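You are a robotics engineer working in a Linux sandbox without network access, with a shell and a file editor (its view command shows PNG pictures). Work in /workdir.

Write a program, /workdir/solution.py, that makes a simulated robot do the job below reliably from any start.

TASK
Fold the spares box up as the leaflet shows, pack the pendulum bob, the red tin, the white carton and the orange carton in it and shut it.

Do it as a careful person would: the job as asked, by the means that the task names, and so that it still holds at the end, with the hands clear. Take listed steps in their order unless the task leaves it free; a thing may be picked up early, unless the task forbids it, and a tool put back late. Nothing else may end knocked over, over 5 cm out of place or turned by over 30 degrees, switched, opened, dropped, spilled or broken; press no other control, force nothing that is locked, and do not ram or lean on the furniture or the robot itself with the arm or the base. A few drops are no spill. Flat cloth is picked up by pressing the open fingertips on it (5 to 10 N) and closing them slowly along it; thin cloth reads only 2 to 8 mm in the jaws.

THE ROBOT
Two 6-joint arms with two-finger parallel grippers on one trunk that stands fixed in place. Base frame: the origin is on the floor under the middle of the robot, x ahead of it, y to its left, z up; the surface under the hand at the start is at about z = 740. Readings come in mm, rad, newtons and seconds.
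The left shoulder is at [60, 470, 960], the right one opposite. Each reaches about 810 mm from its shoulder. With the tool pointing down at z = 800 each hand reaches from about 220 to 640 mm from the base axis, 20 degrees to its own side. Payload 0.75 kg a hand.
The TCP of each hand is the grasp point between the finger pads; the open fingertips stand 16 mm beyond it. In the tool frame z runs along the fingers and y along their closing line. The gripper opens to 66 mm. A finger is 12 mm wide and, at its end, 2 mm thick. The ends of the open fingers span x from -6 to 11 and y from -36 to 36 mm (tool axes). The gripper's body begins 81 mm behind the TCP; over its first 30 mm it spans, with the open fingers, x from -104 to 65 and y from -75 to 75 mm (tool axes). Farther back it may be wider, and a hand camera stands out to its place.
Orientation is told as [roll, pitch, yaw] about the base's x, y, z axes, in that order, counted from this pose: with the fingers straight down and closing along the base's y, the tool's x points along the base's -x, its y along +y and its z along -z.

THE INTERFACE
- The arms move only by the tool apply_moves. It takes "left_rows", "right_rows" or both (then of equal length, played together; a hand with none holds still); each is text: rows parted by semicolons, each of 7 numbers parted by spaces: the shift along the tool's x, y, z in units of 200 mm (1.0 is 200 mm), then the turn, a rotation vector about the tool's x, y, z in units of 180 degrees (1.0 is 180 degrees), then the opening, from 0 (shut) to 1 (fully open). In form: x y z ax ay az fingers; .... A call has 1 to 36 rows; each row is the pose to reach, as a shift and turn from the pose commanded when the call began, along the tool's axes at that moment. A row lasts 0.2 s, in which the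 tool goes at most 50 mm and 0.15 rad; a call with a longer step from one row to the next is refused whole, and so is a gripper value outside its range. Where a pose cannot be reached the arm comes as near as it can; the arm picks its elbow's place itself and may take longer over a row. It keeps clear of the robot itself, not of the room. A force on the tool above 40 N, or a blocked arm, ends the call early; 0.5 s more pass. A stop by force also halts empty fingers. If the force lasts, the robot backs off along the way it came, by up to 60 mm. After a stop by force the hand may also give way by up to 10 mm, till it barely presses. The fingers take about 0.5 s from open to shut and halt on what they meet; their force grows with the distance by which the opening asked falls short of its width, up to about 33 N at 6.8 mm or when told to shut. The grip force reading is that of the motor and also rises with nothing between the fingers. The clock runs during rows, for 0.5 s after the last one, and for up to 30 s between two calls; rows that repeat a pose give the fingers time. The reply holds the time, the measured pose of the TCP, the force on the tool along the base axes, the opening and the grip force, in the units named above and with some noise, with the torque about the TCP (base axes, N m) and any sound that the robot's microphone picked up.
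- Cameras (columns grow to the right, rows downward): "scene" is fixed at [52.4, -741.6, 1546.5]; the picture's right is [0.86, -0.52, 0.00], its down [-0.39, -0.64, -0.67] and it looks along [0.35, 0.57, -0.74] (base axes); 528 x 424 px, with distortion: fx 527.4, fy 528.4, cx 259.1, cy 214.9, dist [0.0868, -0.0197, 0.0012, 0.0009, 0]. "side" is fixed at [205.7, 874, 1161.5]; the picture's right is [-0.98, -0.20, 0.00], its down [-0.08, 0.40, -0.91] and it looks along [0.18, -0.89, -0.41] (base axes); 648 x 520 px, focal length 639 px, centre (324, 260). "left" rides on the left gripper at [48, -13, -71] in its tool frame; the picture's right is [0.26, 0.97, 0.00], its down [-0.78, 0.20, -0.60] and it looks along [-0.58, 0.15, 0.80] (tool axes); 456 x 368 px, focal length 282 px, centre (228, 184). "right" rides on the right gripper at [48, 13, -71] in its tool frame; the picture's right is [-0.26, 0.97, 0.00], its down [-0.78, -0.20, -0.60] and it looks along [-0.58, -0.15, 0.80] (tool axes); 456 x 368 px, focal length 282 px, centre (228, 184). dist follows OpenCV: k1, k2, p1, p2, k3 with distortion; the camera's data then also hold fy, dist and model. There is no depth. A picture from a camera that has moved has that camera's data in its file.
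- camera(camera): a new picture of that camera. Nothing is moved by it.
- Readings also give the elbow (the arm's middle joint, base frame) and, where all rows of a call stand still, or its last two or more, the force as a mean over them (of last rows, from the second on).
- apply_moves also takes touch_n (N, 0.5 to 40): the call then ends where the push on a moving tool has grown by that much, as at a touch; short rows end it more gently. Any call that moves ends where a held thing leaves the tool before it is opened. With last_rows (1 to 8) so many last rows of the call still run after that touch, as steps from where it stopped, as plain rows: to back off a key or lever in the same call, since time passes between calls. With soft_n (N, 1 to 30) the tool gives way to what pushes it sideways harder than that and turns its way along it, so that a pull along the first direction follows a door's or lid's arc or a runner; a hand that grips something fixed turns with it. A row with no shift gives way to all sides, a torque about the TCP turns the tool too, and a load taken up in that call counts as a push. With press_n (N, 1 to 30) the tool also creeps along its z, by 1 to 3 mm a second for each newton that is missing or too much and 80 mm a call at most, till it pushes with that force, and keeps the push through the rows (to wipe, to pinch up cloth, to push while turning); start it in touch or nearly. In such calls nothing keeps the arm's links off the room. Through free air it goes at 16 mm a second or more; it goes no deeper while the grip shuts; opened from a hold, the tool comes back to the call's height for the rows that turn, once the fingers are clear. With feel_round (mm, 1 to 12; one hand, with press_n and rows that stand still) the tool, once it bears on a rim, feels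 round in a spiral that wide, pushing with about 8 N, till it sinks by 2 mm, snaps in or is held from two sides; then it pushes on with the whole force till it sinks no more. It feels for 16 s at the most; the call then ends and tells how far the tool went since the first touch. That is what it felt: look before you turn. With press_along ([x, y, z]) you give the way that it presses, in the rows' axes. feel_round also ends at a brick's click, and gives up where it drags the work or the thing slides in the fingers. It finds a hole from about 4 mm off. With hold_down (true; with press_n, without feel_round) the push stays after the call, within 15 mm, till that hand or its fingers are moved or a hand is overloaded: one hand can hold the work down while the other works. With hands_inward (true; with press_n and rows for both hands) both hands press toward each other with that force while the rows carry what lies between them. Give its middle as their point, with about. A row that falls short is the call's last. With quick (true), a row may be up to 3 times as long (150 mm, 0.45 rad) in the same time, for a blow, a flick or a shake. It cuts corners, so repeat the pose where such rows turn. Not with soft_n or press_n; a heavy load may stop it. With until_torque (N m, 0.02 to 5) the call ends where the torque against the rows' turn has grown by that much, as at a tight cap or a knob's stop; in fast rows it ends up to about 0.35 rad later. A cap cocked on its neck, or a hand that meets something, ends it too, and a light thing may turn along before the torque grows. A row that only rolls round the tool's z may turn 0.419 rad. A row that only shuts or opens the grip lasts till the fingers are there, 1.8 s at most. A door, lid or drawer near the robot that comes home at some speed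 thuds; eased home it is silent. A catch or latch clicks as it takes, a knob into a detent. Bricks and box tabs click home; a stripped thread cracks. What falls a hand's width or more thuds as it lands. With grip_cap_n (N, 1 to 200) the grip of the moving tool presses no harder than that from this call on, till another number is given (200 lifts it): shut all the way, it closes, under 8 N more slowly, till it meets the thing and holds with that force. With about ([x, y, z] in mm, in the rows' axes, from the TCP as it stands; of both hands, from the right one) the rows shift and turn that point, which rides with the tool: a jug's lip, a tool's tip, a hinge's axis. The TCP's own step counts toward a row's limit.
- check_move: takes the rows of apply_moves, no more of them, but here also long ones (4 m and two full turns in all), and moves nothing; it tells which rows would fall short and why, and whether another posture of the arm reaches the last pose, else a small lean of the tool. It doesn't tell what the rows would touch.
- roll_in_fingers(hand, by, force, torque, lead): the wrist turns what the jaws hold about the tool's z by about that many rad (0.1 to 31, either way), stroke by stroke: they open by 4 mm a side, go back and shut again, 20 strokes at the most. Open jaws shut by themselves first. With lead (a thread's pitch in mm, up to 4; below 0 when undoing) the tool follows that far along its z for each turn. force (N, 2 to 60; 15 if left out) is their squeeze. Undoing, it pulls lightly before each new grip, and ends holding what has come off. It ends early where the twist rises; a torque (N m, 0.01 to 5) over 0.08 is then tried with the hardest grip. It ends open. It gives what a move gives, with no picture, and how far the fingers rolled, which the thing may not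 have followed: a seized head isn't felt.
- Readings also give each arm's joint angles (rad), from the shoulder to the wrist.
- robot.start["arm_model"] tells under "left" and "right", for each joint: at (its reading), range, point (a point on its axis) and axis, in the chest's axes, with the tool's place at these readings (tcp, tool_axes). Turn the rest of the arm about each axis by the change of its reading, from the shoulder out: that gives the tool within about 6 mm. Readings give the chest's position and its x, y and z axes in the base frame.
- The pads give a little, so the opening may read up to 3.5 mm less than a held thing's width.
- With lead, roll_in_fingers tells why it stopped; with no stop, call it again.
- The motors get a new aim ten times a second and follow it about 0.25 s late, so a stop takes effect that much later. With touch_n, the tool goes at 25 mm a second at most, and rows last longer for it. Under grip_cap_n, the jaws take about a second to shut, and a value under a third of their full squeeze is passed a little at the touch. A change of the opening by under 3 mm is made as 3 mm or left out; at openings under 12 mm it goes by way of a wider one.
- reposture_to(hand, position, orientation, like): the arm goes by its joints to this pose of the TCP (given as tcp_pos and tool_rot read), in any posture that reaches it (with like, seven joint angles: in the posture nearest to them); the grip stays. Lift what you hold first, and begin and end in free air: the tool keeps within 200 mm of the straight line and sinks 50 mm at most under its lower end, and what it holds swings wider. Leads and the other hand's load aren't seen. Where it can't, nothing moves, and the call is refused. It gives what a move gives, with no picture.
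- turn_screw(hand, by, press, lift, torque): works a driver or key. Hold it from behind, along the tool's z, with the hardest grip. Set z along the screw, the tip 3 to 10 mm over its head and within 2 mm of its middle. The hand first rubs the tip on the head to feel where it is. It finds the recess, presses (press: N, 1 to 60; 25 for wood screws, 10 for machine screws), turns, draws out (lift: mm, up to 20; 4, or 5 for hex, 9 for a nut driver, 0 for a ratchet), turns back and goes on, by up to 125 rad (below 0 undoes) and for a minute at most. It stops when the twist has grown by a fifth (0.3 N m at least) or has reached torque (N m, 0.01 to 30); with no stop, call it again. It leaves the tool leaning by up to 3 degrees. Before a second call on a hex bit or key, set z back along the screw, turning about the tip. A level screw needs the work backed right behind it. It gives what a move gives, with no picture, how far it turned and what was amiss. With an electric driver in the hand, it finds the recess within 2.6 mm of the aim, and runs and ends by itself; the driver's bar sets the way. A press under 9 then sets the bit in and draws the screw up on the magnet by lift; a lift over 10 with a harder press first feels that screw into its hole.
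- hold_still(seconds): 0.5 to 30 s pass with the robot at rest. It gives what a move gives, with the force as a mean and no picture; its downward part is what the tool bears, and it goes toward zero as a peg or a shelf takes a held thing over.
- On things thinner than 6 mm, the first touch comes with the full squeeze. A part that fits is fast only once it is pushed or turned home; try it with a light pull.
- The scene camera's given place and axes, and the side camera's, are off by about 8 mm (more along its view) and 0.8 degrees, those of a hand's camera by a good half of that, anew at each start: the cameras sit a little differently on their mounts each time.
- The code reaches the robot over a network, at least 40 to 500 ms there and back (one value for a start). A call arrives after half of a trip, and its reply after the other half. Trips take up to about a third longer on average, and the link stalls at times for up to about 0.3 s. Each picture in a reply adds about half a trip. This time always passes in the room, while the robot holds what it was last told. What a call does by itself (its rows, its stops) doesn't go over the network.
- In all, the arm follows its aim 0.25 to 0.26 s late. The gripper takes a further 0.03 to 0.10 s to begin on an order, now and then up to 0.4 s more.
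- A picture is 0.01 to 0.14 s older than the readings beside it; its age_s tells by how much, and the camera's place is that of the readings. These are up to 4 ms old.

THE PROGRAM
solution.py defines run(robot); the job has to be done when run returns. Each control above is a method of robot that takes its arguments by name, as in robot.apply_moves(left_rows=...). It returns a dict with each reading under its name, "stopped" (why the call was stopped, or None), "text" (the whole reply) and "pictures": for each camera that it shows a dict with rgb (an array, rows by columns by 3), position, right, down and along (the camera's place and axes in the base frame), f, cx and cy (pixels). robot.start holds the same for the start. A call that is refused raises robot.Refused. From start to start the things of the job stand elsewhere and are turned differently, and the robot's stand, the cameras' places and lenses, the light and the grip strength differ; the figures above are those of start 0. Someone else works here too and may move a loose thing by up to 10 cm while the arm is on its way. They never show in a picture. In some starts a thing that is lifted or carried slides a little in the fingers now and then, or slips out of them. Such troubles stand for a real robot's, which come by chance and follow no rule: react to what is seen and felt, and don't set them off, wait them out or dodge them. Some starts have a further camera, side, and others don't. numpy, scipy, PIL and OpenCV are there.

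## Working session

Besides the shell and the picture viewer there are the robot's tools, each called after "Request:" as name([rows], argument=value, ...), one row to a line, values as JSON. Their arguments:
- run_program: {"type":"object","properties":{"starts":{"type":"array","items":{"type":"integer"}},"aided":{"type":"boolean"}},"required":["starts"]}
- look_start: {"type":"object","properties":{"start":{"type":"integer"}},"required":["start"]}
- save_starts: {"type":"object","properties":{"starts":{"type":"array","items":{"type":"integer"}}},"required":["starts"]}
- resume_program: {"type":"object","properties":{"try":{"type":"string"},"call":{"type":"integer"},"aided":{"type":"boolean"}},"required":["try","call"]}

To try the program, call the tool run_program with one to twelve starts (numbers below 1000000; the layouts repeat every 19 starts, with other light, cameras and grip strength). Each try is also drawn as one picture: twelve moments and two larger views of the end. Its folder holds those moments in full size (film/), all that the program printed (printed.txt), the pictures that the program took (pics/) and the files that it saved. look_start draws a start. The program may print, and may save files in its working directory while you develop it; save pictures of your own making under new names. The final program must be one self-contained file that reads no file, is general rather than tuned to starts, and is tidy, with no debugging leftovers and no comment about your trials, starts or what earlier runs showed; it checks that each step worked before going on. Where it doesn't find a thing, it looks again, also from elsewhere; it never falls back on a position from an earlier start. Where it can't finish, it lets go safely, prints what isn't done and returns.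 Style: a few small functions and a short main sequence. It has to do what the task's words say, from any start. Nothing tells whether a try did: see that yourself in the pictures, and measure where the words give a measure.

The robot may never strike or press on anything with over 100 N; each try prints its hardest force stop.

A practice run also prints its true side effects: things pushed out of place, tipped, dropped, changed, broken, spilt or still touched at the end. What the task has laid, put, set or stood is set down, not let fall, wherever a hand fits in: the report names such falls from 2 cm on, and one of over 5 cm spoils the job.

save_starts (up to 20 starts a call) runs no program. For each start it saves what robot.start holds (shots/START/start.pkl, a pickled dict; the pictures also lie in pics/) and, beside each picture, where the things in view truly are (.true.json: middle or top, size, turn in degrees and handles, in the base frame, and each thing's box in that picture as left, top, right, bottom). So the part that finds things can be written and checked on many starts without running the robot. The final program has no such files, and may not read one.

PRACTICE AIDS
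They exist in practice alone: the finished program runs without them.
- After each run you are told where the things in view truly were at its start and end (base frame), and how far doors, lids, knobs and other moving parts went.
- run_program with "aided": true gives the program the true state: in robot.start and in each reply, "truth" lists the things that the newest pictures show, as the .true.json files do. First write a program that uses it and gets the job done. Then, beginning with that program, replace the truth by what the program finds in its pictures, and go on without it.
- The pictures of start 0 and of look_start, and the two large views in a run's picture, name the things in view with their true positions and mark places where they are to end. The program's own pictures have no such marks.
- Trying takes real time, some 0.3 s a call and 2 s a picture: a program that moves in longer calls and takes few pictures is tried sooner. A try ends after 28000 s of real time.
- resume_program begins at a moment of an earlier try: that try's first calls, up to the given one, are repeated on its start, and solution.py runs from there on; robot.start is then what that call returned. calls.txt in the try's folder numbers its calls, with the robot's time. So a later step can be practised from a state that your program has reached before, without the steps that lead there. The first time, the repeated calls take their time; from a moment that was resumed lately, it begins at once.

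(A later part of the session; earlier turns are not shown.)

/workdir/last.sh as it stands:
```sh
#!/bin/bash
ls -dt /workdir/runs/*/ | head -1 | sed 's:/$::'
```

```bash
        self.flip = min((1, -1), key=lambda flip: job.left.strain(hand(self.box.at(0, 84, 48), aimed(flip * self.v, lean(-self.v, 45)), 0)))

    def push(self, wall, lid, along, pitch, force=0, clear=0):
        """Two fingertips on the lid's back, so far along it, with the back wall and the lid at these angles."""
        T = self.box.bent({"back wall": wall, "lid": lid}).frames()["lid"]
        R = max((aimed(flip * self.u, lean(self.v, 90 - pitch)) for flip in (1, -1)), key=lambda axes: axes[2, 0])
        return hand(put(T, (0, -135.7 - along, -4 - clear)), R, 0.3, 0, T[:3, 2] * force)

    def steady(self, back=0, push=(0, 0)):
        """The fingers astride the front wall's outer edge."""
        R = aimed(self.flip * self.v, turn(Z, 15) @ lean(-self.v, 45))
        return hand(self.box.at(0, 83.5, 47.5) - back * R[:, 2], R, 11 / GAP, 0, self.box.along(0, *push))

    def tuck(self, lid, flap, force=0, clear=0):
        """A fingertip on the flap's face."""
        T = self.box.bent({"back wall": 90, "lid": lid, "lid flap": flap}).frames()["lid flap"]
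        return hand(put(T, (0, -322.7, -clear)), aimed(self.flip * self.v, lean(-self.v, 36)), 0, -self.flip, -self.v * force)


def shut_lid(job):
    """Push the back wall up, then the lid over, steering the flap inside the front wall."""
    left, right, lid = job.left, job.right, Lid(job)
    wall, top = job.box.angles["back wall"], job.box.angles["lid"]
    left.travel(lid.steady(60))
    left.move(lid.steady(10), lid.steady(), lid.steady(0, (0, -6)), lid.steady(0, (-2, -10)), step=10)
    note("steady", left)
    under = lid.push(wall, top, 135, 20, clear=12)
    right.travel(under._replace(T=frame(-70 * lid.v + 15 * Z) @ under.T))
    right.move(under, step=14)
    for way in PUSHES:
        right.move(lid.push(*way), step=8)
        note(f"push {way[:3]}", right)
    left.move(lid.steady(), lid.steady(18), step=10)
    job.rig.move({right: [lid.push(90, 68, 92, 60, 3)], left: [lid.tuck(68, 80, 0, 20)]}, step=4)
    left.move(lid.tuck(68, 80), lid.tuck(68, 108, 4), step=4)
    note("tuck", left)
    job.rig.move({right: [lid.push(90, angle, 92, 60, 4) for angle in (71, 74, 77, 80)], left: [lid.tuck(angle, 108, 4) for angle in (71, 74, 77, 80)]},
                 step=4)
    note("tucked", left)
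    left.move(lid.tuck(78, 90, 0, 30), raised(lid.tuck(78, 90, 0, 60), TABLE + 130), step=8, free=True)
    right.move(lid.push(90, 86, 92, 60, 5), lid.push(90, 90, 92, 60, 5), lid.push(90, 90, 92, 60, 10), step=4)
    note("pressed", right)
    right.move(lid.push(90, 90, 92, 60), lid.push(90, 90, 92, 60, 0, 10), step=4)
    right.move(lid.push(90, 90, 92, 60, 0, 90), free=True)


PUSHES = [(40, 20, 132, 24, 1), (52, 30, 115, 30, 1), (55, 38, 70, 35, 1), (58, 36, 10, 36, 2), (75, 28, 3, 38, 4), (90, 25, 3, 42, 5), (90, 35, 25, 45, 5),
          (90, 48, 45, 50, 5), (90, 58, 55, 55, 4), (90, 58, 75, 58, 3), (90, 60, 95, 60, 3), (90, 62, 92, 60, 3)]


def shut(job):
    job.see(job.right, -100)
    shut_lid(job)
    rest(job.left)
    job.see(job.right, 0, {"back wall": (40, 88, 88), "lid": (31, 91, 91)})
    rest(job.right)
    if job.box.angles["back wall"] + job.box.angles["lid"] < 172:
        raise Stuck("the lid is not shut")
E
cat > main.py <<'E'
from lid import *


def fold_sides(job):
    job.see(job.right, -30)
    place_box(job, FAR_SIDE, square=True)
    fold_side(job, "left side", FAR_SIDE, 146)
    fold_side(job, "right side", NEAR_SIDE, 139)


def fold_all_ears(job):
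    place_box(job, BACK_EARS)
    fold_ears(job, "back", job.right, Pin(job.left, job.box, 60, 40), -70)
    lift_inner_wall(job)
    place_box(job, FRONT)
    fold_ears(job, "front", job.left, Pin(job.right, job.box, -35, 30), 90)


STEPS = [calibrate_arms, clear_table, fold_sides, fold_all_ears, fold_front, raise_lid, fold_tabs, pack, shut]
E
cd ..; cat > dev2.py <<'E'
# development wrapper: logs the truth beside the program's estimates, saves and restores its state
import sys, pickle, os, time, traceback
sys.path.insert(0,'/workdir/src')
from main import *
import main
np.set_printoptions(precision=1,suppress=True,linewidth=250)
SHORT={'front wall':'F','wall top':'T','inner wall':'I','right side':'RS','left side':'LS','right front ear':'RF','left front ear':'LF','right back ear':'RB','left back ear':'LB','back wall':'B','lid':'LID','left lid wing':'LW','right lid wing':'RW','lid flap':'FL'}
SHOW={'fold_sides':'LS RS LF LB RF RB','fold_all_ears':'LS RS LF LB RF RB I T','fold_front':'LS RS LF RF F T I','raise_lid':'B LID LB RB F','fold_tabs':'B LID LW RW FL','pack':'B LID','shut':'B LID LW RW FL LB RB'}
class Spy:
    def __init__(s,robot):
        s._r=robot; s.start=robot.start; s.Refused=robot.Refused; s.T={}; s.n=0; s.fresh=set(); s.show=''; s.log=lambda *a:None; s.note(robot.start); s.t=0
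    def note(s,r):
        s.fresh=set()
        for t in r.get('truth',[]) or []: s.T[t['name']]=t; s.fresh.add(t['name'])
    def __getattr__(s,k):
        f=getattr(s._r,k)
        def g(**kw):
            r=f(**kw); s.n+=1; s.note(r); s.t=r.get('time_s',s.t)
            if r.get('stopped'): s.log('!! %d STOP %s'%(s.n,r['stopped'][:110]))
            for key in r:
                if ('sound' in key or 'heard' in key) and r[key]: s.log('!! %d %s: %s'%(s.n,key,r[key]))
            return r
        return g
    def box(s):
        b=s.T['spares box']; return frame([*b['centre'][:2],740],turn(Z,b['yaw']+180))
    def angles(s): return {k:s.T['spares box '+k]['now'] for k,v in SHORT.items() if 'spares box '+k in s.T}
    def ang(s,est=None):
        if 'spares box' not in s.T: return ''
        b=s.T['spares box']
        o='box %d %d %.0f%s |'%(*b['centre'][:2],(b['yaw']+360)%360-180,' t%s'%b['tilt'] if b['tilt'] else '')
        for k,v in SHORT.items():
            n='spares box '+k
            if n in s.T and v in s.show.split() and (abs(s.T[n]['now'])>1 or est and abs(est[k])>2):
                o+=' %s%s%.0f'%(v,'=' if n in s.fresh else '~',s.T[n]['now'])+('(%+.0f)'%(est[k]-s.T[n]['now']) if est and abs(est[k]-s.T[n]['now'])>2.5 else '')
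        return o
def play(robot,resume=None,until=None,verbose=(),only=None):
    f=open('log.txt','w',buffering=1); log=lambda *a: print(*a,file=f)
    s=Spy(robot); s.log=log; first=0; G=np.eye(4); t0=time.time()
    if resume:
        S=pickle.load(open(f'/workdir/runs/{resume[0]}/state_{resume[1]}.pkl','rb'))
        now=s.start; s.start=S['start']; job=Job(s); job.rig.last=now if 'left_tcp_pos' in now else S['last']; s.n=resume[1]; s.T={**S['T'],**s.T}
        for a in (job.left,job.right):
            o=S[a.side]; a.errors=o['errors']; a.row=Row(*[o[k] for k in Row._fields])
        job.know(Box(S['box'],S['angles'])); G=S['G']; first=S['step']
    else: job=Job(s)
    aided='spares box' in s.T
    def hook(tag,*a):
        nonlocal G
        if tag=='see':
            fit,card,mat,lost=a; e=untwist(inv(G@s.box())@fit.box.T) if aided else np.zeros(6)
            log('%d see%s'%(s.n,' LOST' if lost else ''),vec(e[0],e[1],e[5]*57),'n%d m%.1f%%'%(sum(fit.matched.values()),100*mat/max(card,1)),s.ang(fit.box.angles) if aided else (fit.box.T[:2,3],round(heading(fit.box.T[:3,0])),{SHORT[k]:round(x) for k,x in fit.box.angles.items() if SHORT[k] in s.show.split()}))
        elif tag=='calibrated':
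            if aided: G=job.box.T@inv(s.box())
            log(s.n,'cal',a[0],'G',put(G,s.box()[:3,3])-s.box()[:3,3] if aided else '','%.1f'%heading(G[:3,0]))
        elif tag=='find':
            name,place,yaw,score=a; t=s.T.get(name)
            e=(place-put(G,(*t['centre'][:2],740)))[:2] if t and aided else np.zeros(2)
            if 'find' in verbose or score<0.7 or abs(e).max()>3: log('%d find'%s.n,name,place[:2].round(),'%.2f'%score,e,'dyaw %.0f'%((yaw-t['yaw']+90)%180-90) if t and aided else '')
        elif tag in ('aside','pack'):
            g,place=a; log('%d %s'%(s.n,tag),g.thing.name,g.arm.side,g.thing.place[:2].round(),'->',place[:2].round(),'lean %.0f w%d cost %.0f'%(np.arccos(-g.R[2,2])/DEG,g.width,g.cost))
        elif step.__name__ in verbose:
            arm=a[0]
            if aided: s.camera(camera='side' if tag.split()[0] not in ('push','grip','twisted','tuck','tucked','pressed') else 'scene') if tag.split()[0] not in ('press','pinch') and not tag.startswith('roll ') else s.camera(camera=arm.side)
            Bi=inv(job.box.T)
            log('%d  %s'%(s.n,tag),*[put(Bi,tip_of(arm.pose,arm.width/66,k)) for k in (1,-1)],(Bi[:3,:3]@vec(*arm.read('wrist_force'))).round().astype(int),'g',arm.width,arm.read('grasp_force'),s.ang() if aided else '')
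    note.hook=hook
    try:
        for k,step in enumerate(main.STEPS):
            if k<first or only and step.__name__ not in only: continue
            s.show=SHOW.get(step.__name__,''); step(job)
            S=dict(start=s.start,last=job.rig.last,T=s.T,box=job.box.T,angles=job.box.angles,G=G,step=k+1)
            for a in (job.left,job.right): S[a.side]=dict(a.row._asdict(),errors=a.errors)
            pickle.dump(S,open(f'state_{s.n}.pkl','wb')); log('== %s done at call %d, %d s, real %d s'%(step.__name__,s.n,s.t,time.time()-t0))
            if step.__name__==until: break
        else: log('ALL DONE')
    except Stuck as why: log('STUCK in',step.__name__,s.n,why)
    except Exception: log(traceback.format_exc()[-1500:])
E
cat > go.sh <<'E'
#!/bin/bash
# go.sh "args of play"
printf 'import sys; sys.path.insert(0,"/workdir")\nimport dev2\ndef run(robot): dev2.play(robot,%s)\n' "$1" > /workdir/solution.py
E
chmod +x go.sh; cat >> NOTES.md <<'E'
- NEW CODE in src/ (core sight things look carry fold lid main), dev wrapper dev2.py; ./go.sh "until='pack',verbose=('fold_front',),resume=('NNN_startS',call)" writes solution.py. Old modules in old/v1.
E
rm core.py sight.py look.py work.py aid.py; ./go.sh "verbose=('find',),until='clear_table'"; python3 -c "import dev2"
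```

```text
(no output)
```

Request:
run_program(starts=[3], aided=true)

```text
start 3: the program ran to its end; ended at 60 s after 32 calls; force stops 0; side effects: none; picture: runs/081_start3/film.png
truly, at the start (base frame, mm): spares box middle [390.0, -164.0, 741.0], turned 164.0 degrees; pendulum bob middle [472.0, 149.0, 749.0], turned -8.0 degrees; spares box inside top [390.0, -165.0, 743.0], turned 164.0 degrees; red tin middle [422.0, 54.0, 749.0], turned -123.0 degrees; white carton middle [388.0, 319.0, 749.0], turned -88.0 degrees; orange carton middle [637.0, 106.0, 750.0], turned -164.0 degrees; spares box right side middle [283.0, -133.0, 741.0], turned to 0.0 degrees (shut 90.0, open 0.0); spares box right front ear middle [314.0, -25.0, 741.0], turned to -0.0 degrees (shut 90.0, open 0.0); pendulum spider middle [452.0, 330.0, 765.0], turned -92.0 degrees; spares box front wall middle [421.0, -57.0, 741.0], turned to -0.0 degrees (shut 90.0, open 0.0); spares box wall top middle [428.0, -30.0, 741.0], turned to -0.0 degrees (shut 90.0, open 0.0); spares box right back ear middle [253.0, -240.0, 741.0], turned to 0.0 degrees (shut 90.0, open 0.0); spares box back wall middle [360.0, -271.0, 741.0], turned to -0.0 degrees (shut 90.0, open 0.0); spares box inner wall middle [436.0, -3.0, 741.0], turned to 0.0 degrees (shut 90.0, open 0.0); spares box left side middle [497.0, -194.0, 741.0], turned to 0.0 degrees (shut 90.0, open 0.0); spares box left front ear middle [528.0, -86.0, 741.0], turned to -0.0 degrees (shut 90.0, open 0.0)
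truly, at the end (base frame, mm): spares box middle [390.0, -164.0, 741.0], turned 164.0 degrees; pendulum bob middle [472.0, 149.0, 749.0], turned -8.0 degrees; spares box inside top [390.0, -165.0, 743.0], turned 164.0 degrees; red tin middle [422.0, 54.0, 749.0], turned -123.0 degrees; white carton middle [388.0, 319.0, 749.0], turned -88.0 degrees; orange carton middle [637.0, 106.0, 750.0], turned -164.0 degrees; spares box inner wall middle [436.0, -3.0, 741.0], turned to 0.0 degrees (shut 90.0, open 0.0); spares box wall top middle [428.0, -30.0, 741.0], turned to -0.0 degrees (shut 90.0, open 0.0); spares box front wall middle [421.0, -57.0, 741.0], turned to -0.0 degrees (shut 90.0, open 0.0); spares box right front ear middle [314.0, -25.0, 741.0], turned to -0.0 degrees (shut 90.0, open 0.0); spares box left front ear middle [528.0, -86.0, 741.0], turned to -0.0 degrees (shut 90.0, open 0.0); yellow carton middle [310.0, -635.0, 750.0], turned -10.0 degrees; spares box right side middle [283.0, -133.0, 741.0], turned to 0.0 degrees (shut 90.0, open 0.0); spares box lid flap middle [303.0, -470.0, 741.0], turned to 0.0 degrees (shut 90.0, open 0.0); spares box left side middle [497.0, -194.0, 741.0], turned to 0.0 degrees (shut 90.0, open 0.0); green carton middle [450.0, -640.0, 749.0], turned 7.0 degrees
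truly, parts that move: spares box right side turns from 90 (shut) to 0 (open) degrees: 0 at the start, 0 to 0 on the way, 0 at the end; spares box right front ear turns from 90 (shut) to 0 (open) degrees: -0 at the start, -0 to -0 on the way, -0 at the end; spares box front wall turns from 90 (shut) to 0 (open) degrees: -0 at the start, -0 to -0 on the way, -0 at the end; spares box wall top turns from 90 (shut) to 0 (open) degrees: -0 at the start, -0 to -0 on the way, -0 at the end; spares box right back ear turns from 90 (shut) to 0 (open) degrees: 0 at the start, 0 to 0 on the way, 0 at the end; spares box back wall turns from 90 (shut) to 0 (open) degrees: -0 at the start, -0 to -0 on the way, -0 at the end; spares box inner wall turns from 90 (shut) to 0 (open) degrees: 0 at the start, 0 to 0 on the way, 0 at the end; spares box left side turns from 90 (shut) to 0 (open) degrees: 0 at the start, 0 to 0 on the way, 0 at the end
```

```bash
cd /workdir; cut -c1-200 $(./last.sh)/log.txt
```

```text
STUCK in calibrate_arms 32 the left hand cannot reach [285. -87. 876.]
```

```bash
cd /workdir && wc -l src/*.py && cat src/core.py
```

```text
  184 src/carry.py
  300 src/core.py
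  347 src/fold.py
  162 src/lid.py
   75 src/look.py
   19 src/main.py
  281 src/sight.py
   73 src/things.py
 1441 total
import re
from collections import Counter, namedtuple
from itertools import product

import numpy as np
import cv2
from scipy.spatial.transform import Rotation

DEG = np.pi / 180
X, Y, Z = np.eye(3)
TABLE = 740.0
JOINTS = [0, 1, 3, 4, 5, 6]
GAP = 66.0
TIP = np.array([2.7, 0.0, 16.0])
STIFFNESS = np.array([82, 295, 283, 46, 60, 15])
STAND = (180, 842)
HULL = np.array([(x, y, z) for y0, z, xs in ((36, 16, (-2, 8)), (75, -75, (-30, 35)), (25, -65, (65,)), (25, -90, (-104,)), (30, -200, (-30, 30)))
                 for x in xs for y in (-y0, y0)], float)
Row = namedtuple("Row", "aim grip sense wanted load")
Spot = namedtuple("Spot", "T grip load", defaults=[np.zeros(6)])


def vec(*a):
    return np.array(a, float)


def unit(a):
    return a / np.linalg.norm(a)


def turn(axis, degrees):
    return cv2.Rodrigues(unit(vec(*axis)) * degrees * DEG)[0]


def cos_sin(degrees):
    return np.cos(degrees * DEG), np.sin(degrees * DEG)


def heading(way):
    return np.arctan2(way[1], way[0]) / DEG


def lean(toward, degrees):
    """The way that fingers point when they lean by so much from straight down, their tips toward a direction."""
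    return unit(toward * (1, 1, 0)) * np.sin(degrees * DEG) - Z * np.cos(degrees * DEG)


def rotvec(R):
    return Rotation.from_matrix(R).as_rotvec()


def frame(p=(0, 0, 0), R=np.eye(3)):
    T = np.eye(4)
    T[:3, :3], T[:3, 3] = R, p
    return T


def twist(x):
    return frame(x[:3], cv2.Rodrigues(vec(*x[3:6]))[0])


def untwist(T):
    return np.r_[T[:3, 3], rotvec(T[:3, :3])]


def camera_frame(picture):
    axes = np.column_stack([picture[name] for name in ("right", "down", "along")])
    return frame(picture["position"], Rotation.from_matrix(axes).as_matrix())


def inv(T):
    return frame(-T[:3, :3].T @ T[:3, 3], T[:3, :3].T)


def put(T, points):
    return np.asarray(points, float) @ T[:3, :3].T + T[:3, 3]


def about(point, R):
    return frame(point - R @ point, R)


def blend(A, B, t):
    R = A[:3, :3] @ cv2.Rodrigues(t * rotvec(A[:3, :3].T @ B[:3, :3]))[0]
    return frame(A[:3, 3] + t * (B[:3, 3] - A[:3, 3]), R)


def clear_of_stand(T):
    points = put(T, HULL)
    return bool(np.all((points[:, 0] > STAND[0]) | (points[:, 2] > STAND[1])))


class Arm:
    """One arm: its kinematics, the errors of its readings, and moves that allow for joint friction."""

    def __init__(self, rig, side):
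        model = rig.robot.start["arm_model"][side]
        chest = vec(*rig.robot.start["chest position"])
        self.rig, self.side = rig, side
        self.zero = vec(*model["at"])[JOINTS]
        self.limits = np.array(model["range"])[JOINTS]
        self.points = np.array(model["point"])[JOINTS] + chest
        self.axes = np.array([unit(vec(*a)) for a in np.array(model["axis"])[JOINTS]])
        self.home = frame(model["tcp"] + chest, Rotation.from_matrix(np.array(model["tool_axes"]).T).as_matrix())
        self.errors = np.zeros(17)
        self.mount = inv(self.forward(self.q)[0]) @ camera_frame(rig.robot.start["pictures"][side])
        self.row = Row(self.q, 1.0, np.zeros(6), self.q, np.zeros(6))

    def read(self, key):
        return self.rig.last[f"{self.side}_{key}"]

    @property
    def q(self):
        return vec(*self.read("joint angles"))[JOINTS]

    @property
    def grip(self):
        return self.row.grip

    @property
    def pose(self):
        return self.truly(self.q)[0]

    @property
    def width(self):
        return self.read("grip_width")

    def out_to(self, point):
        """The level way from the shoulder to a point."""
        return (point - self.points[1]) * (1, 1, 0)

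    def truly(self, q, errors=None):
        """Where the tool really is at readings q, and its Jacobian: the errors are joint offsets, then the shoulder's shift and tilt."""
        errors = self.errors if errors is None else errors
        T, J, _ = self.forward(q + errors[:6])
        return frame(self.points[1]) @ twist([*errors[6:11], 0]) @ frame(-self.points[1]) @ T, J

    def eye(self, q, errors=None):
        """Where the hand's camera really is at readings q: the last six errors are those of its mount."""
        errors = self.errors if errors is None else errors
        return self.truly(q, errors)[0] @ self.mount @ twist(errors[11:])

    def forward(self, q):
        T, points, axes = np.eye(4), np.zeros((6, 3)), np.zeros((6, 3))
        for j in range(6):
            points[j], axes[j] = put(T, self.points[j]), T[:3, :3] @ self.axes[j]
            T = T @ about(self.points[j], cv2.Rodrigues(self.axes[j] * (q[j] - self.zero[j]))[0])
        T = T @ self.home
        return T, np.vstack([np.cross(axes, T[:3, 3] - points).T, axes.T]), points

    def solve(self, goal, q):
        """Joint readings near q that put the tool truly at goal, and what is left over in mm."""
        weight = vec(1, 1, 1, 150, 150, 150)
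        for _ in range(40):
            T, J = self.truly(q)
            miss = weight * np.r_[goal[:3, 3] - T[:3, 3], rotvec(goal[:3, :3] @ T[:3, :3].T)]
            if np.linalg.norm(miss) < 0.05:
                break
            J = J * weight[:, None]
            dq = np.linalg.solve(J.T @ J + 20 * np.eye(6), J.T @ miss)
            q = np.clip(q + dq * min(1, 0.3 / np.abs(dq).max()), self.limits[:, 0] + 0.04, self.limits[:, 1] - 0.04)
        return q, np.linalg.norm(miss)

    def lag(self, q, sense, press=0):
        """By how much each joint trails its aim when it has last moved in the given sense; pressing down takes weight off the gears."""
        points = self.forward(q)[2]
        reach, borne = np.linalg.norm((points[4] - points[1])[:2]) / 500, max(0.2, abs(1 - press / 14))
        return sense * vec(3, 12 * reach * borne, 8.5 * borne, 4.5, 4.5, 4.5) / 1000 + vec(0, -2 * reach, 0, 0, -1, 0) / 1000

    def plan(self, way, step, spin, slack):
        """Joint aims along straight lines through way, a list of Spots."""
        rows = [self.row]
        last = Spot(self.truly(self.row.wanted)[0], self.grip, self.row.load)
        for goal in way:
            count = max(rows_between(last.T, goal.T, step, spin), int(np.ceil(np.linalg.norm((goal.load - last.load)[:3]) / 10)))
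            for t in np.arange(1, count + 1) / count:
                q, miss = self.solve(blend(last.T, goal.T, t), rows[-1].wanted)
                if miss > slack:
                    raise Stuck(f"the {self.side} hand cannot reach {goal.T[:3, 3].round()}")
                sense = np.clip(rows[-1].sense + (q - rows[-1].wanted) / 0.001, -1, 1)
                load = last.load + t * (goal.load - last.load)
                aim = q + self.lag(q, sense, -load[2]) + self.truly(q)[1].T @ load / 1000 / STIFFNESS
                rows += self.toward(rows[-1].aim, Row(aim, last.grip + t * (goal.grip - last.grip), sense, q, load))
            last = goal
        return rows[1:]

    def toward(self, aim, row):
        """Rows that are short enough, from an aim to a row."""
        parts = rows_between(self.forward(aim)[0], self.forward(row.aim)[0], 46, 8)
        return [row._replace(aim=aim + share * (row.aim - aim)) for share in np.arange(1, parts + 1) / parts]

    def text(self, rows):
        back, lines = inv(self.forward(self.row.aim)[0]), []
        for row in rows:
            T = back @ self.forward(row.aim)[0]
            lines.append(" ".join(f"{x:.6f}" for x in [*T[:3, 3] / 200, *rotvec(T[:3, :3]) / np.pi, np.clip(row.grip, 0, 1)]))
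        return ";".join(lines)

    def move(self, *way, **options):
        return self.rig.move({self: way}, **options)

    def posture(self, T):
        """Joint readings that put the tool at T with the wrist well inside its range, or None."""
        q = vec(heading(self.out_to(T[:3, 3])) * DEG * self.axes[0, 2], 0.5, 1.4, 0, 1.2, 0)
        tilt = self.truly(q)[0][:3, :3].T @ T[:3, :3]
        q[5] = np.arctan2(tilt[1, 0] - tilt[0, 1], tilt[0, 0] + tilt[1, 1]) * np.sign(self.axes[5] @ self.home[:3, 2])
        q, miss = self.solve(T, q)
        return q if miss < 1 and q[4] > 0.3 and abs(q[5]) < 2.9 and clear_of_stand(T) else None

    def reaches(self, *way):
        return all(self.posture(spot.T) is not None for spot in way)

    def strain(self, *way):
        """How far the wrist has to twist for a way; infinite if it is out of reach."""
        postures = [self.posture(spot.T) for spot in way]
        return max(np.inf if q is None else abs(q[5]) for q in postures)

    def travel(self, *way, over=None):
        """Move through free air, above the box or above a given height, turning the wrist the way that its joints allow."""
        over = self.rig.headroom if over is None else over
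        here, above = raised(Spot(self.truly(self.row.wanted)[0], self.grip), over), raised(way[0], over)
        q, grip, start, legs = self.row.wanted, self.grip, here.T[:3, 3], [here]
        for spot in (above, *way) if self.reaches(above) else way:
            goal = self.posture(spot.T)
            if goal is None:
                raise Stuck(f"the {self.side} hand cannot reach {spot.T[:3, 3].round()}")
            count = int(abs(goal - q).max() / 0.6) + 1
            for t in np.arange(1, count + 1) / count:
                R = self.truly(q + t * (goal - q))[0][:3, :3]
                legs.append(Spot(frame(start + t * (spot.T[:3, 3] - start), R), grip + t * (spot.grip - grip)))
            q, grip, start = goal, spot.grip, spot.T[:3, 3]
        return self.move(*legs, legs[-1], step=40, spin=7.5, free=True)


def raised(spot, height):
    return spot._replace(T=frame(Z * max(height - spot.T[2, 3], 0)) @ spot.T)


def rows_between(A, B, step, spin):
    shift, angle = np.linalg.norm(B[:3, 3] - A[:3, 3]), np.linalg.norm(rotvec(A[:3, :3].T @ B[:3, :3]))
    return int(max(shift / step, angle / (spin * DEG))) + 1


class Stuck(Exception):
    """The job cannot go on."""


class Rig:
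    """The robot with its two arms and its newest readings."""

    def __init__(self, robot):
        self.robot, self.last, self.headroom, self.sounds = robot, robot.start, TABLE + 100, ""
        self.left, self.right = Arm(self, "left"), Arm(self, "right")

    def move(self, ways, step=30, spin=6, free=False, **options):
        """Play the arms' ways together; false if a force stopped them. A stop sets the aims of both arms to where they are."""
        plans = {arm: arm.plan(way, step, spin, 50 if free else 4) for arm, way in ways.items()}
        while any(plans.values()):
            length = min(36, max(map(len, plans.values())))
            part = {arm: (rows + [rows[-1] if rows else arm.row] * length)[:length] for arm, rows in plans.items()}
            self.last = self.robot.apply_moves(**{f"{arm.side}_rows": arm.text(rows) for arm, rows in part.items()}, **options)
            self.sounds += " ".join(str(self.last[key]) for key in self.last if "sound" in key or "heard" in key)
            stopped = self.last["stopped"]
            slipped = re.search(r"row (\d+).*held thing", stopped or "")
            done = int(slipped[1]) if slipped else length
            for arm, rows in part.items():
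                arm.row, plans[arm] = rows[done - 1], plans[arm][done:]
            for arm in (self.left, self.right) if stopped else ():
                if slipped:
                    plans[arm] = arm.toward(arm.q, arm.row) + plans.get(arm, [])
                arm.row = arm.row._replace(aim=arm.q, wanted=arm.q, load=np.zeros(6))
            if stopped and not slipped:
                return False
        for arm in ways if free else ():
            arm.row = arm.row._replace(aim=arm.q + arm.lag(arm.q, arm.row.sense), wanted=arm.q, load=np.zeros(6))
        return True


def hand(tip, R, grip, finger=0, push=np.zeros(3)):
    """The Spot that puts a fingertip at tip, pushing with a force: finger is +1 or -1 along the tool's y, or 0 for their middle."""
    lever = R @ (TIP + Y * finger * (grip * GAP / 2 + 0.8))
    return Spot(frame(tip - lever, R), grip, np.r_[push, np.cross(lever, push)])


def tip_of(T, grip, finger=0):
    return put(T, TIP + Y * finger * (grip * GAP / 2 + 0.8))


def aimed(closing, pointing=-Z):
    """The tool's axes for fingers that point as given and close as nearly as can be along closing."""
    z = unit(pointing)
    y = unit(closing - (closing @ z) * z)
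    return np.column_stack([np.cross(y, z), y, z])


def note(*args):
    note.hook(*args)


note.hook = lambda *args: None
```

```bash
cd /workdir && cat src/sight.py
```

```text
from core import *
from scipy.optimize import least_squares

CARD = 3.0
MAT, BROWN = -0.5, 0.39
FINGER = np.array([(x, y, z) for z, xs, thick in ((20, (-7, 12), 6), (-45, (-26, 19), 24)) for x in xs for y in (-3, thick)], float)
SIDE = [(86.5, -83.3), (136, -83.3), (136, 83.3), (86.5, 83.3)]
EAR = [(88.5, 83.3), (134.3, 83.3), (134.3, 122), (124.5, 142), (88.5, 142)]
WING = [(82, -293), (124, -278), (124, -190), (116, -172), (107, -159), (95, -148.5), (82, -143)]


def mirrored(outline, u=-1, v=1):
    return [(a * u, b * v) for a, b in outline]


def whole(half):
    return half + mirrored(half)[::-1]


Panel = namedtuple("Panel", "parent crease axis outline")
PANELS = {
    "base": Panel(None, (0, 0), X, whole([(86.5, -86.5), (86.5, 86.5)])),
    "left side": Panel("base", (86.5, 0), -Y, SIDE),
    "right side": Panel("base", (-86.5, 0), Y, mirrored(SIDE)),
    "left front ear": Panel("left side", (0, 83.3), X, EAR),
    "right front ear": Panel("right side", (0, 83.3), X, mirrored(EAR)),
    "left back ear": Panel("left side", (0, -83.3), -X, mirrored(EAR, 1, -0.995)),
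    "right back ear": Panel("right side", (0, -83.3), -X, mirrored(EAR, -1, -0.995)),
    "front wall": Panel("base", (0, 86.5), X, whole([(86, 86.5), (86, 135.5)])),
    "wall top": Panel("front wall", (0, 135.5), X, whole([(83.5, 135.5), (83.5, 142.3)])),
    "inner wall": Panel("wall top", (0, 142.3), X, whole([(83.5, 142.3), (80.5, 189.5), (64, 189.5), (62, 193), (33, 193), (31, 189.5)])),
    "back wall": Panel("base", (0, -86.5), -X, whole([(85, -135.7), (85, -86.5)])),
    "lid": Panel("back wall", (0, -135.7), -X, whole([(82.5, -299.7), (82.5, -135.7)])),
    "left lid wing": Panel("lid", (82, 0), -Y, WING),
    "right lid wing": Panel("lid", (-82, 0), Y, mirrored(WING)),
    "lid flap": Panel("lid", (0, -299.7), -X, whole([(66, -341), (78, -299.7)])),
}
CREASES = list(PANELS)[1:]


class Box:
    """The spares box: where its base lies, and how many degrees each crease is folded."""

    def __init__(self, T, angles=()):
        self.T, self.angles = T, {**dict.fromkeys(CREASES, 0.0), **dict(angles)}

    def bent(self, angles):
        return Box(self.T, {**self.angles, **angles})

    def outlines(self):
        return [put(T, [(*corner, CARD / 2) for corner in PANELS[name].outline]) for name, T in self.frames().items()]

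    def frames(self):
        found = {"base": self.T}
        for name in CREASES:
            panel = PANELS[name]
            found[name] = found[panel.parent] @ about(vec(*panel.crease, CARD / 2), turn(panel.axis, self.angles[name]))
        return found

    def at(self, *point):
        return put(self.T, point)

    def along(self, *direction):
        return self.T[:3, :3] @ vec(*direction)


def rim(outline, step=4):
    """Points round an outline, and the way it runs at each."""
    corners = np.array([(*corner, 0) for corner in outline], float)
    points, ways = [], []
    for a, b in zip(corners, np.roll(corners, -1, 0)):
        count = int(np.linalg.norm(b - a) / step) + 1
        points += [a + (b - a) * t for t in (np.arange(count) + 0.5) / count]
        ways += [unit(b - a)] * count
    return np.array(points), np.array(ways)


RIMS = {name: rim(panel.outline) for name, panel in PANELS.items()}


def cast_of(rgb):
    """The gains that take a camera's colour cast out, judged by the blue mat."""
    logs = np.log(cv2.GaussianBlur(rgb.astype(np.float32), (0, 0), 1.5) + 4)
    red, green = logs[..., 0] - logs[..., 2], logs[..., 1] - logs[..., 2]
    blue = (red < -0.08) & (green < 0) & (rgb.max(2) > 60)
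    blue &= abs(red - np.median(red[blue])) < 0.12
    return np.exp(vec(MAT - np.median(red[blue]), 0.7 * MAT - np.median(green[blue]), 0)).astype(np.float32)


class View:
    """A picture, and the place it was taken from."""

    def __init__(self, picture, gains, arm=None):
        self.picture, self.arm, self.q = picture, arm, arm.q if arm else None
        self.T = arm.eye(self.q) if arm else camera_frame(picture)
        self.rgb = cv2.GaussianBlur(picture["rgb"].astype(np.float32), (0, 0), 0.7) * gains
        self.chroma = -np.diff(np.log(self.rgb + 4)) * (self.rgb.max(2, keepdims=True) > 25)
        for side in (1, -1) if arm else ():
            finger = put(arm.truly(self.q)[0], (FINGER + Y * arm.width / 2) * (1, side, 1))
            self.chroma[self.covered([finger]) > 0] = np.nan
        self.warmth = self.chroma.sum(2)
        self.card = np.float32(abs(self.warmth - BROWN) < 0.22) - (self.warmth < MAT / 2)

    def covered(self, shapes):
        """The pixels that convex shapes cover, each given by its corners."""
        mask = np.zeros(self.rgb.shape[:2], np.float32)
        for pixels in map(self.project, shapes):
            pixels = pixels[np.isfinite(pixels[:, 0])]
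            if len(pixels):
                cv2.fillConvexPoly(mask, cv2.convexHull(np.int32((pixels - 0.5) * 8)), 1, shift=3)
        return mask

    def rectified(self, image, points):
        return sample(image, self.project(points))

    def project(self, points):
        """Pixels of points; not a number for those far out of view."""
        local = put(inv(self.T), points)
        x, y = np.moveaxis(local[..., :2] / np.where(local[..., 2:] > 15, local[..., 2:], np.nan), -1, 0)
        k1, k2, p1, p2, k3 = self.picture.get("dist", np.zeros(5))
        r = np.where(x * x + y * y < (1.5 if k1 else 30), x * x + y * y, np.nan)
        bulge = 1 + r * (k1 + r * (k2 + r * k3))
        x, y = x * bulge + 2 * p1 * x * y + p2 * (r + 2 * x * x), y * bulge + 2 * p2 * x * y + p1 * (r + 2 * y * y)
        c = self.picture
        return np.stack([x * c["f"] + c["cx"], y * c.get("fy", c["f"]) + c["cy"]], -1)


def sample(image, pixels):
    at = np.nan_to_num(pixels - 0.5, nan=-9).astype(np.float32)
    return cv2.remap(image, at[..., 0], at[..., 1], cv2.INTER_LINEAR, borderValue=(np.nan,) * 3)


def grid(low, high, step, z):
    x, y = np.meshgrid(np.arange(low[0], high[0], step), np.arange(low[1], high[1], step))
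    return np.stack([x, y, np.full_like(x, z)], -1).astype(float)


def search_box(views, angles=(), step=4.0):
    """Lay the box's outline over the pictures at every turn, layer by layer, and give the place where it covers most card."""
    table, half = grid((-150, -1050), (1000, 550), step, TABLE + CARD), int(370 / step)
    layers = {}
    for outline in Box(np.eye(4), angles).outlines():
        layers.setdefault(int(outline[:, 2].mean() // 30), []).append(outline)
    seen = {k: sum(np.nan_to_num(view.rectified(view.card, table + Z * (np.vstack(layer)[:, 2].mean() - CARD / 2))) for view in views)
            for k, layer in layers.items()}
    found = []
    for yaw in np.arange(-75, 76, 3):
        shapes = {k: np.zeros((2 * half + 1,) * 2, np.float32) for k in layers}
        for k, layer in layers.items():
            for outline in layer:
                cv2.fillPoly(shapes[k], [np.int32(np.round((outline @ turn(Z, yaw).T)[:, :2] / step + half))], 1)
        shapes[0] -= (cv2.dilate(shapes[0], np.ones((13, 13))) - shapes[0]) * (len(layers) == 1)
        scores = sum(cv2.filter2D(seen[k], -1, shapes[k], borderType=cv2.BORDER_CONSTANT) for k in layers)
        _, score, _, (column, row) = cv2.minMaxLoc(scores)
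        found.append((score, frame(table[row, column] - CARD * Z, turn(Z, yaw))))
    return Box(max(found, key=lambda pair: pair[0])[1], angles)


def overlap(views, box):
    """How many pixels of card and how many of mat the box covers in the views."""
    outlines = box.outlines()
    shown = np.concatenate([view.card[view.covered(outlines) > 0] for view in views])
    return np.sum(shown > 0), np.sum(shown < 0)


def silhouette(view, box):
    """Points of the box that should stand out against the background: their panels, places and outward ways in the picture."""
    slabs, found = [], []
    for name, T in box.frames().items():
        points, ways = RIMS[name]
        lower = 1.8 if T[2, 2] > 0.99 else 0.5
        faces = put(T, [points + lower * Z, points + CARD * Z])
        slabs.append(faces.reshape(-1, 3))
        pixels = view.project(faces)
        run = view.project(faces[0] + ways @ T[:3, :3].T) - pixels[0]
        length = np.linalg.norm(run, axis=1)
        good = np.isfinite(pixels.sum((0, 2))) & (length > 0.25)
        for sign in (1, -1):
            out = sign * run[good, ::-1] * (1, -1) / length[good, None]
            upper = ((pixels[1] - pixels[0])[good] * out).sum(1) > 0
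            found.append((np.full(len(out), name), np.where(upper[:, None], faces[1, good], faces[0, good]), out))
    names, points, out = map(np.concatenate, zip(*found))
    if not len(names):
        return names, points, out
    free = (sample(view.covered(slabs), view.project(points)[:, None] + vec(2, 4, 6)[:, None] * out[:, None]) < 0.5).all(1)
    return names[free], points[free], out[free]


def edge_offsets(view, pixels, out, reach):
    """How far out from each pixel the card gives way to the mat; not a number where it doesn't."""
    steps = np.arange(-reach - 3, reach + 3.1, 0.5)
    line = pixels[:, None] + steps[:, None] * out[:, None]
    warmth, excess = np.nan_to_num(sample(view.warmth, line)), sample(view.rgb[..., 0] - view.rgb[..., 2], line)
    crossing = (warmth[:, :-12] > 0.15) & (warmth[:, 12:] < -0.2)
    score = crossing * (warmth[:, 5:-7] - warmth[:, 7:-5]) * np.exp(-0.5 * (steps[6:-6] / reach) ** 2)
    first = score.argmax(1)
    window = np.take_along_axis(excess, first[:, None] + np.arange(13), 1)
    card, mat = window[:, 1:3].mean(1, keepdims=True), window[:, -3:-1].mean(1, keepdims=True)
    offsets = steps[first + 2] - 0.25 + 0.5 * np.clip((window[:, 2:11] - mat) / (card - mat + 1e-6), 0, 1).sum(1)
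    return np.where(score.max(1) > 0.04, offsets, np.nan)


def edge_equations(view, box, reach):
    """The measured offsets of the silhouette, and how they depend on the box's pose and creases."""
    names, points, out = silhouette(view, box)
    if not len(names):
        return np.zeros((0, 6 + len(CREASES))), np.zeros(0), names
    pixels, frames = view.project(points), box.frames()
    slope = np.stack([((view.project(points + 0.1 * axis) - pixels) * out).sum(1) * 10 for axis in np.eye(3)], 1)
    local = slope @ box.T[:3, :3]
    J = np.hstack([local, np.cross(put(inv(box.T), points), local), np.zeros((len(points), len(CREASES)))])
    for name in set(names):
        mine = names == name
        while name != "base":
            panel, T = PANELS[name], frames[name]
            lever = points[mine] - put(T, (*panel.crease, CARD / 2))
            J[mine, 6 + CREASES.index(name)] = (np.cross(T[:3, :3] @ panel.axis, lever) * slope[mine]).sum(1)
            name = panel.parent
    return np.nan_to_num(J), edge_offsets(view, pixels, out, reach), names


Fit = namedtuple("Fit", "box spread matched")
FREE = vec(40, 40, 40, 0.1, 0.1, 0.1)
ON_TABLE = vec(15, 15, 0.7, 0.003, 0.003, 0.08)


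def fit_box(views, box, doubt=ON_TABLE, loose=(), reaches=(20, 14, 9, 6, 4, 3)):
    """Fit the box to its outline in the views; loose names the creases in doubt, with degrees."""
    prior = np.r_[doubt, [dict(loose).get(name, 0.01) * DEG for name in CREASES]] ** -2.0
    x, fitted = np.zeros(len(prior)), box
    for reach in reaches:
        J, offsets, names = map(np.concatenate, zip(*[edge_equations(view, fitted, reach) for view in views]))
        r, step, blur = np.nan_to_num(offsets), np.zeros(len(x)), max(0.6, reach / 5)
        for widen in (4, 2, 1, 1, 1):
            weight = np.isfinite(offsets) / (1 + ((r - J @ step) / (blur * widen)) ** 2) / (3 * blur) ** 2
            H = J.T @ (J * weight[:, None]) + np.diag(prior)
            step = np.linalg.solve(H, J.T @ (weight * r) - prior * x)
        x += step
        fitted = Box(box.T @ twist(x), {name: box.angles[name] + x[6 + k] / DEG for k, name in enumerate(CREASES)})
    return Fit(fitted, np.linalg.inv(H), Counter(names[abs(offsets - J @ step) < 1.2]))


def refit(views, box, doubts):
    """Fit the box anew; each crease in doubt is first tried through its range of angles, the expected one winning a tie."""
    def merit(name, angle):
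        card, mat = overlap(views, fitted.bent({name: angle}))
        return card - mat - 3 * abs(angle - box.angles[name])
    loose = {name: 8 if name in doubts else 3 for name, angle in box.angles.items() if abs(angle) > 2 or name in doubts}
    fitted = Box(fit_box(views, box, loose=loose).box.T, box.angles)
    for name, (low, high) in [*doubts.items()] * 2:
        fitted = fitted.bent({name: max(np.arange(low, high + 1, 4), key=lambda angle: merit(name, angle))})
    return fit_box(views, fitted, loose=loose, reaches=(12, 8, 5, 3))


ARM_DOUBT = np.r_[vec(2, 0.5, 0.5, 3, 3, 3) * DEG, 8, 8, 4, vec(0.4, 0.4) * DEG, 4, 4, 4, vec(0.4, 0.4, 0.4) * DEG]


def calibrate(sightings):
    """Find each arm's errors from views of the flat blank and their fits; give the blank, and by how much each view disagrees."""
    arms = list(dict.fromkeys(view.arm for view, _ in sightings))
    floor = np.diag(vec(0.6, 0.6, 0.6, 0.002, 0.002, 0.002) ** 2)
    terms = [(view, inv(fit.box.T) @ view.T, np.linalg.cholesky(np.linalg.inv(fit.spread[:6, :6] + floor)).T) for view, fit in sightings]
    start = level(sightings[0][1].box.T)

    def unpack(x):
        return dict(zip(arms, x[:-3].reshape(-1, 17) * ARM_DOUBT)), start @ twist([100 * x[-3], 100 * x[-2], 0, 0, 0, x[-1]])

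    def misses(x):
        errors, place = unpack(x)
        return np.concatenate([x] + [weight @ untwist(seen @ inv(view.arm.eye(view.q, errors[view.arm])) @ place) for view, seen, weight in terms])

    best = least_squares(misses, np.zeros(17 * len(arms) + 3), loss="soft_l1", f_scale=2, max_nfev=20)
    errors, place = unpack(best.x)
    for arm in arms:
        arm.errors = errors[arm]
    return Box(place), np.sqrt(np.mean(best.fun[len(best.x):].reshape(-1, 6) ** 2, 1))


def level(T):
    """The same place, laid flat on the table."""
    return frame((*T[:2, 3], TABLE), turn(Z, heading(T[:3, 0])))
```

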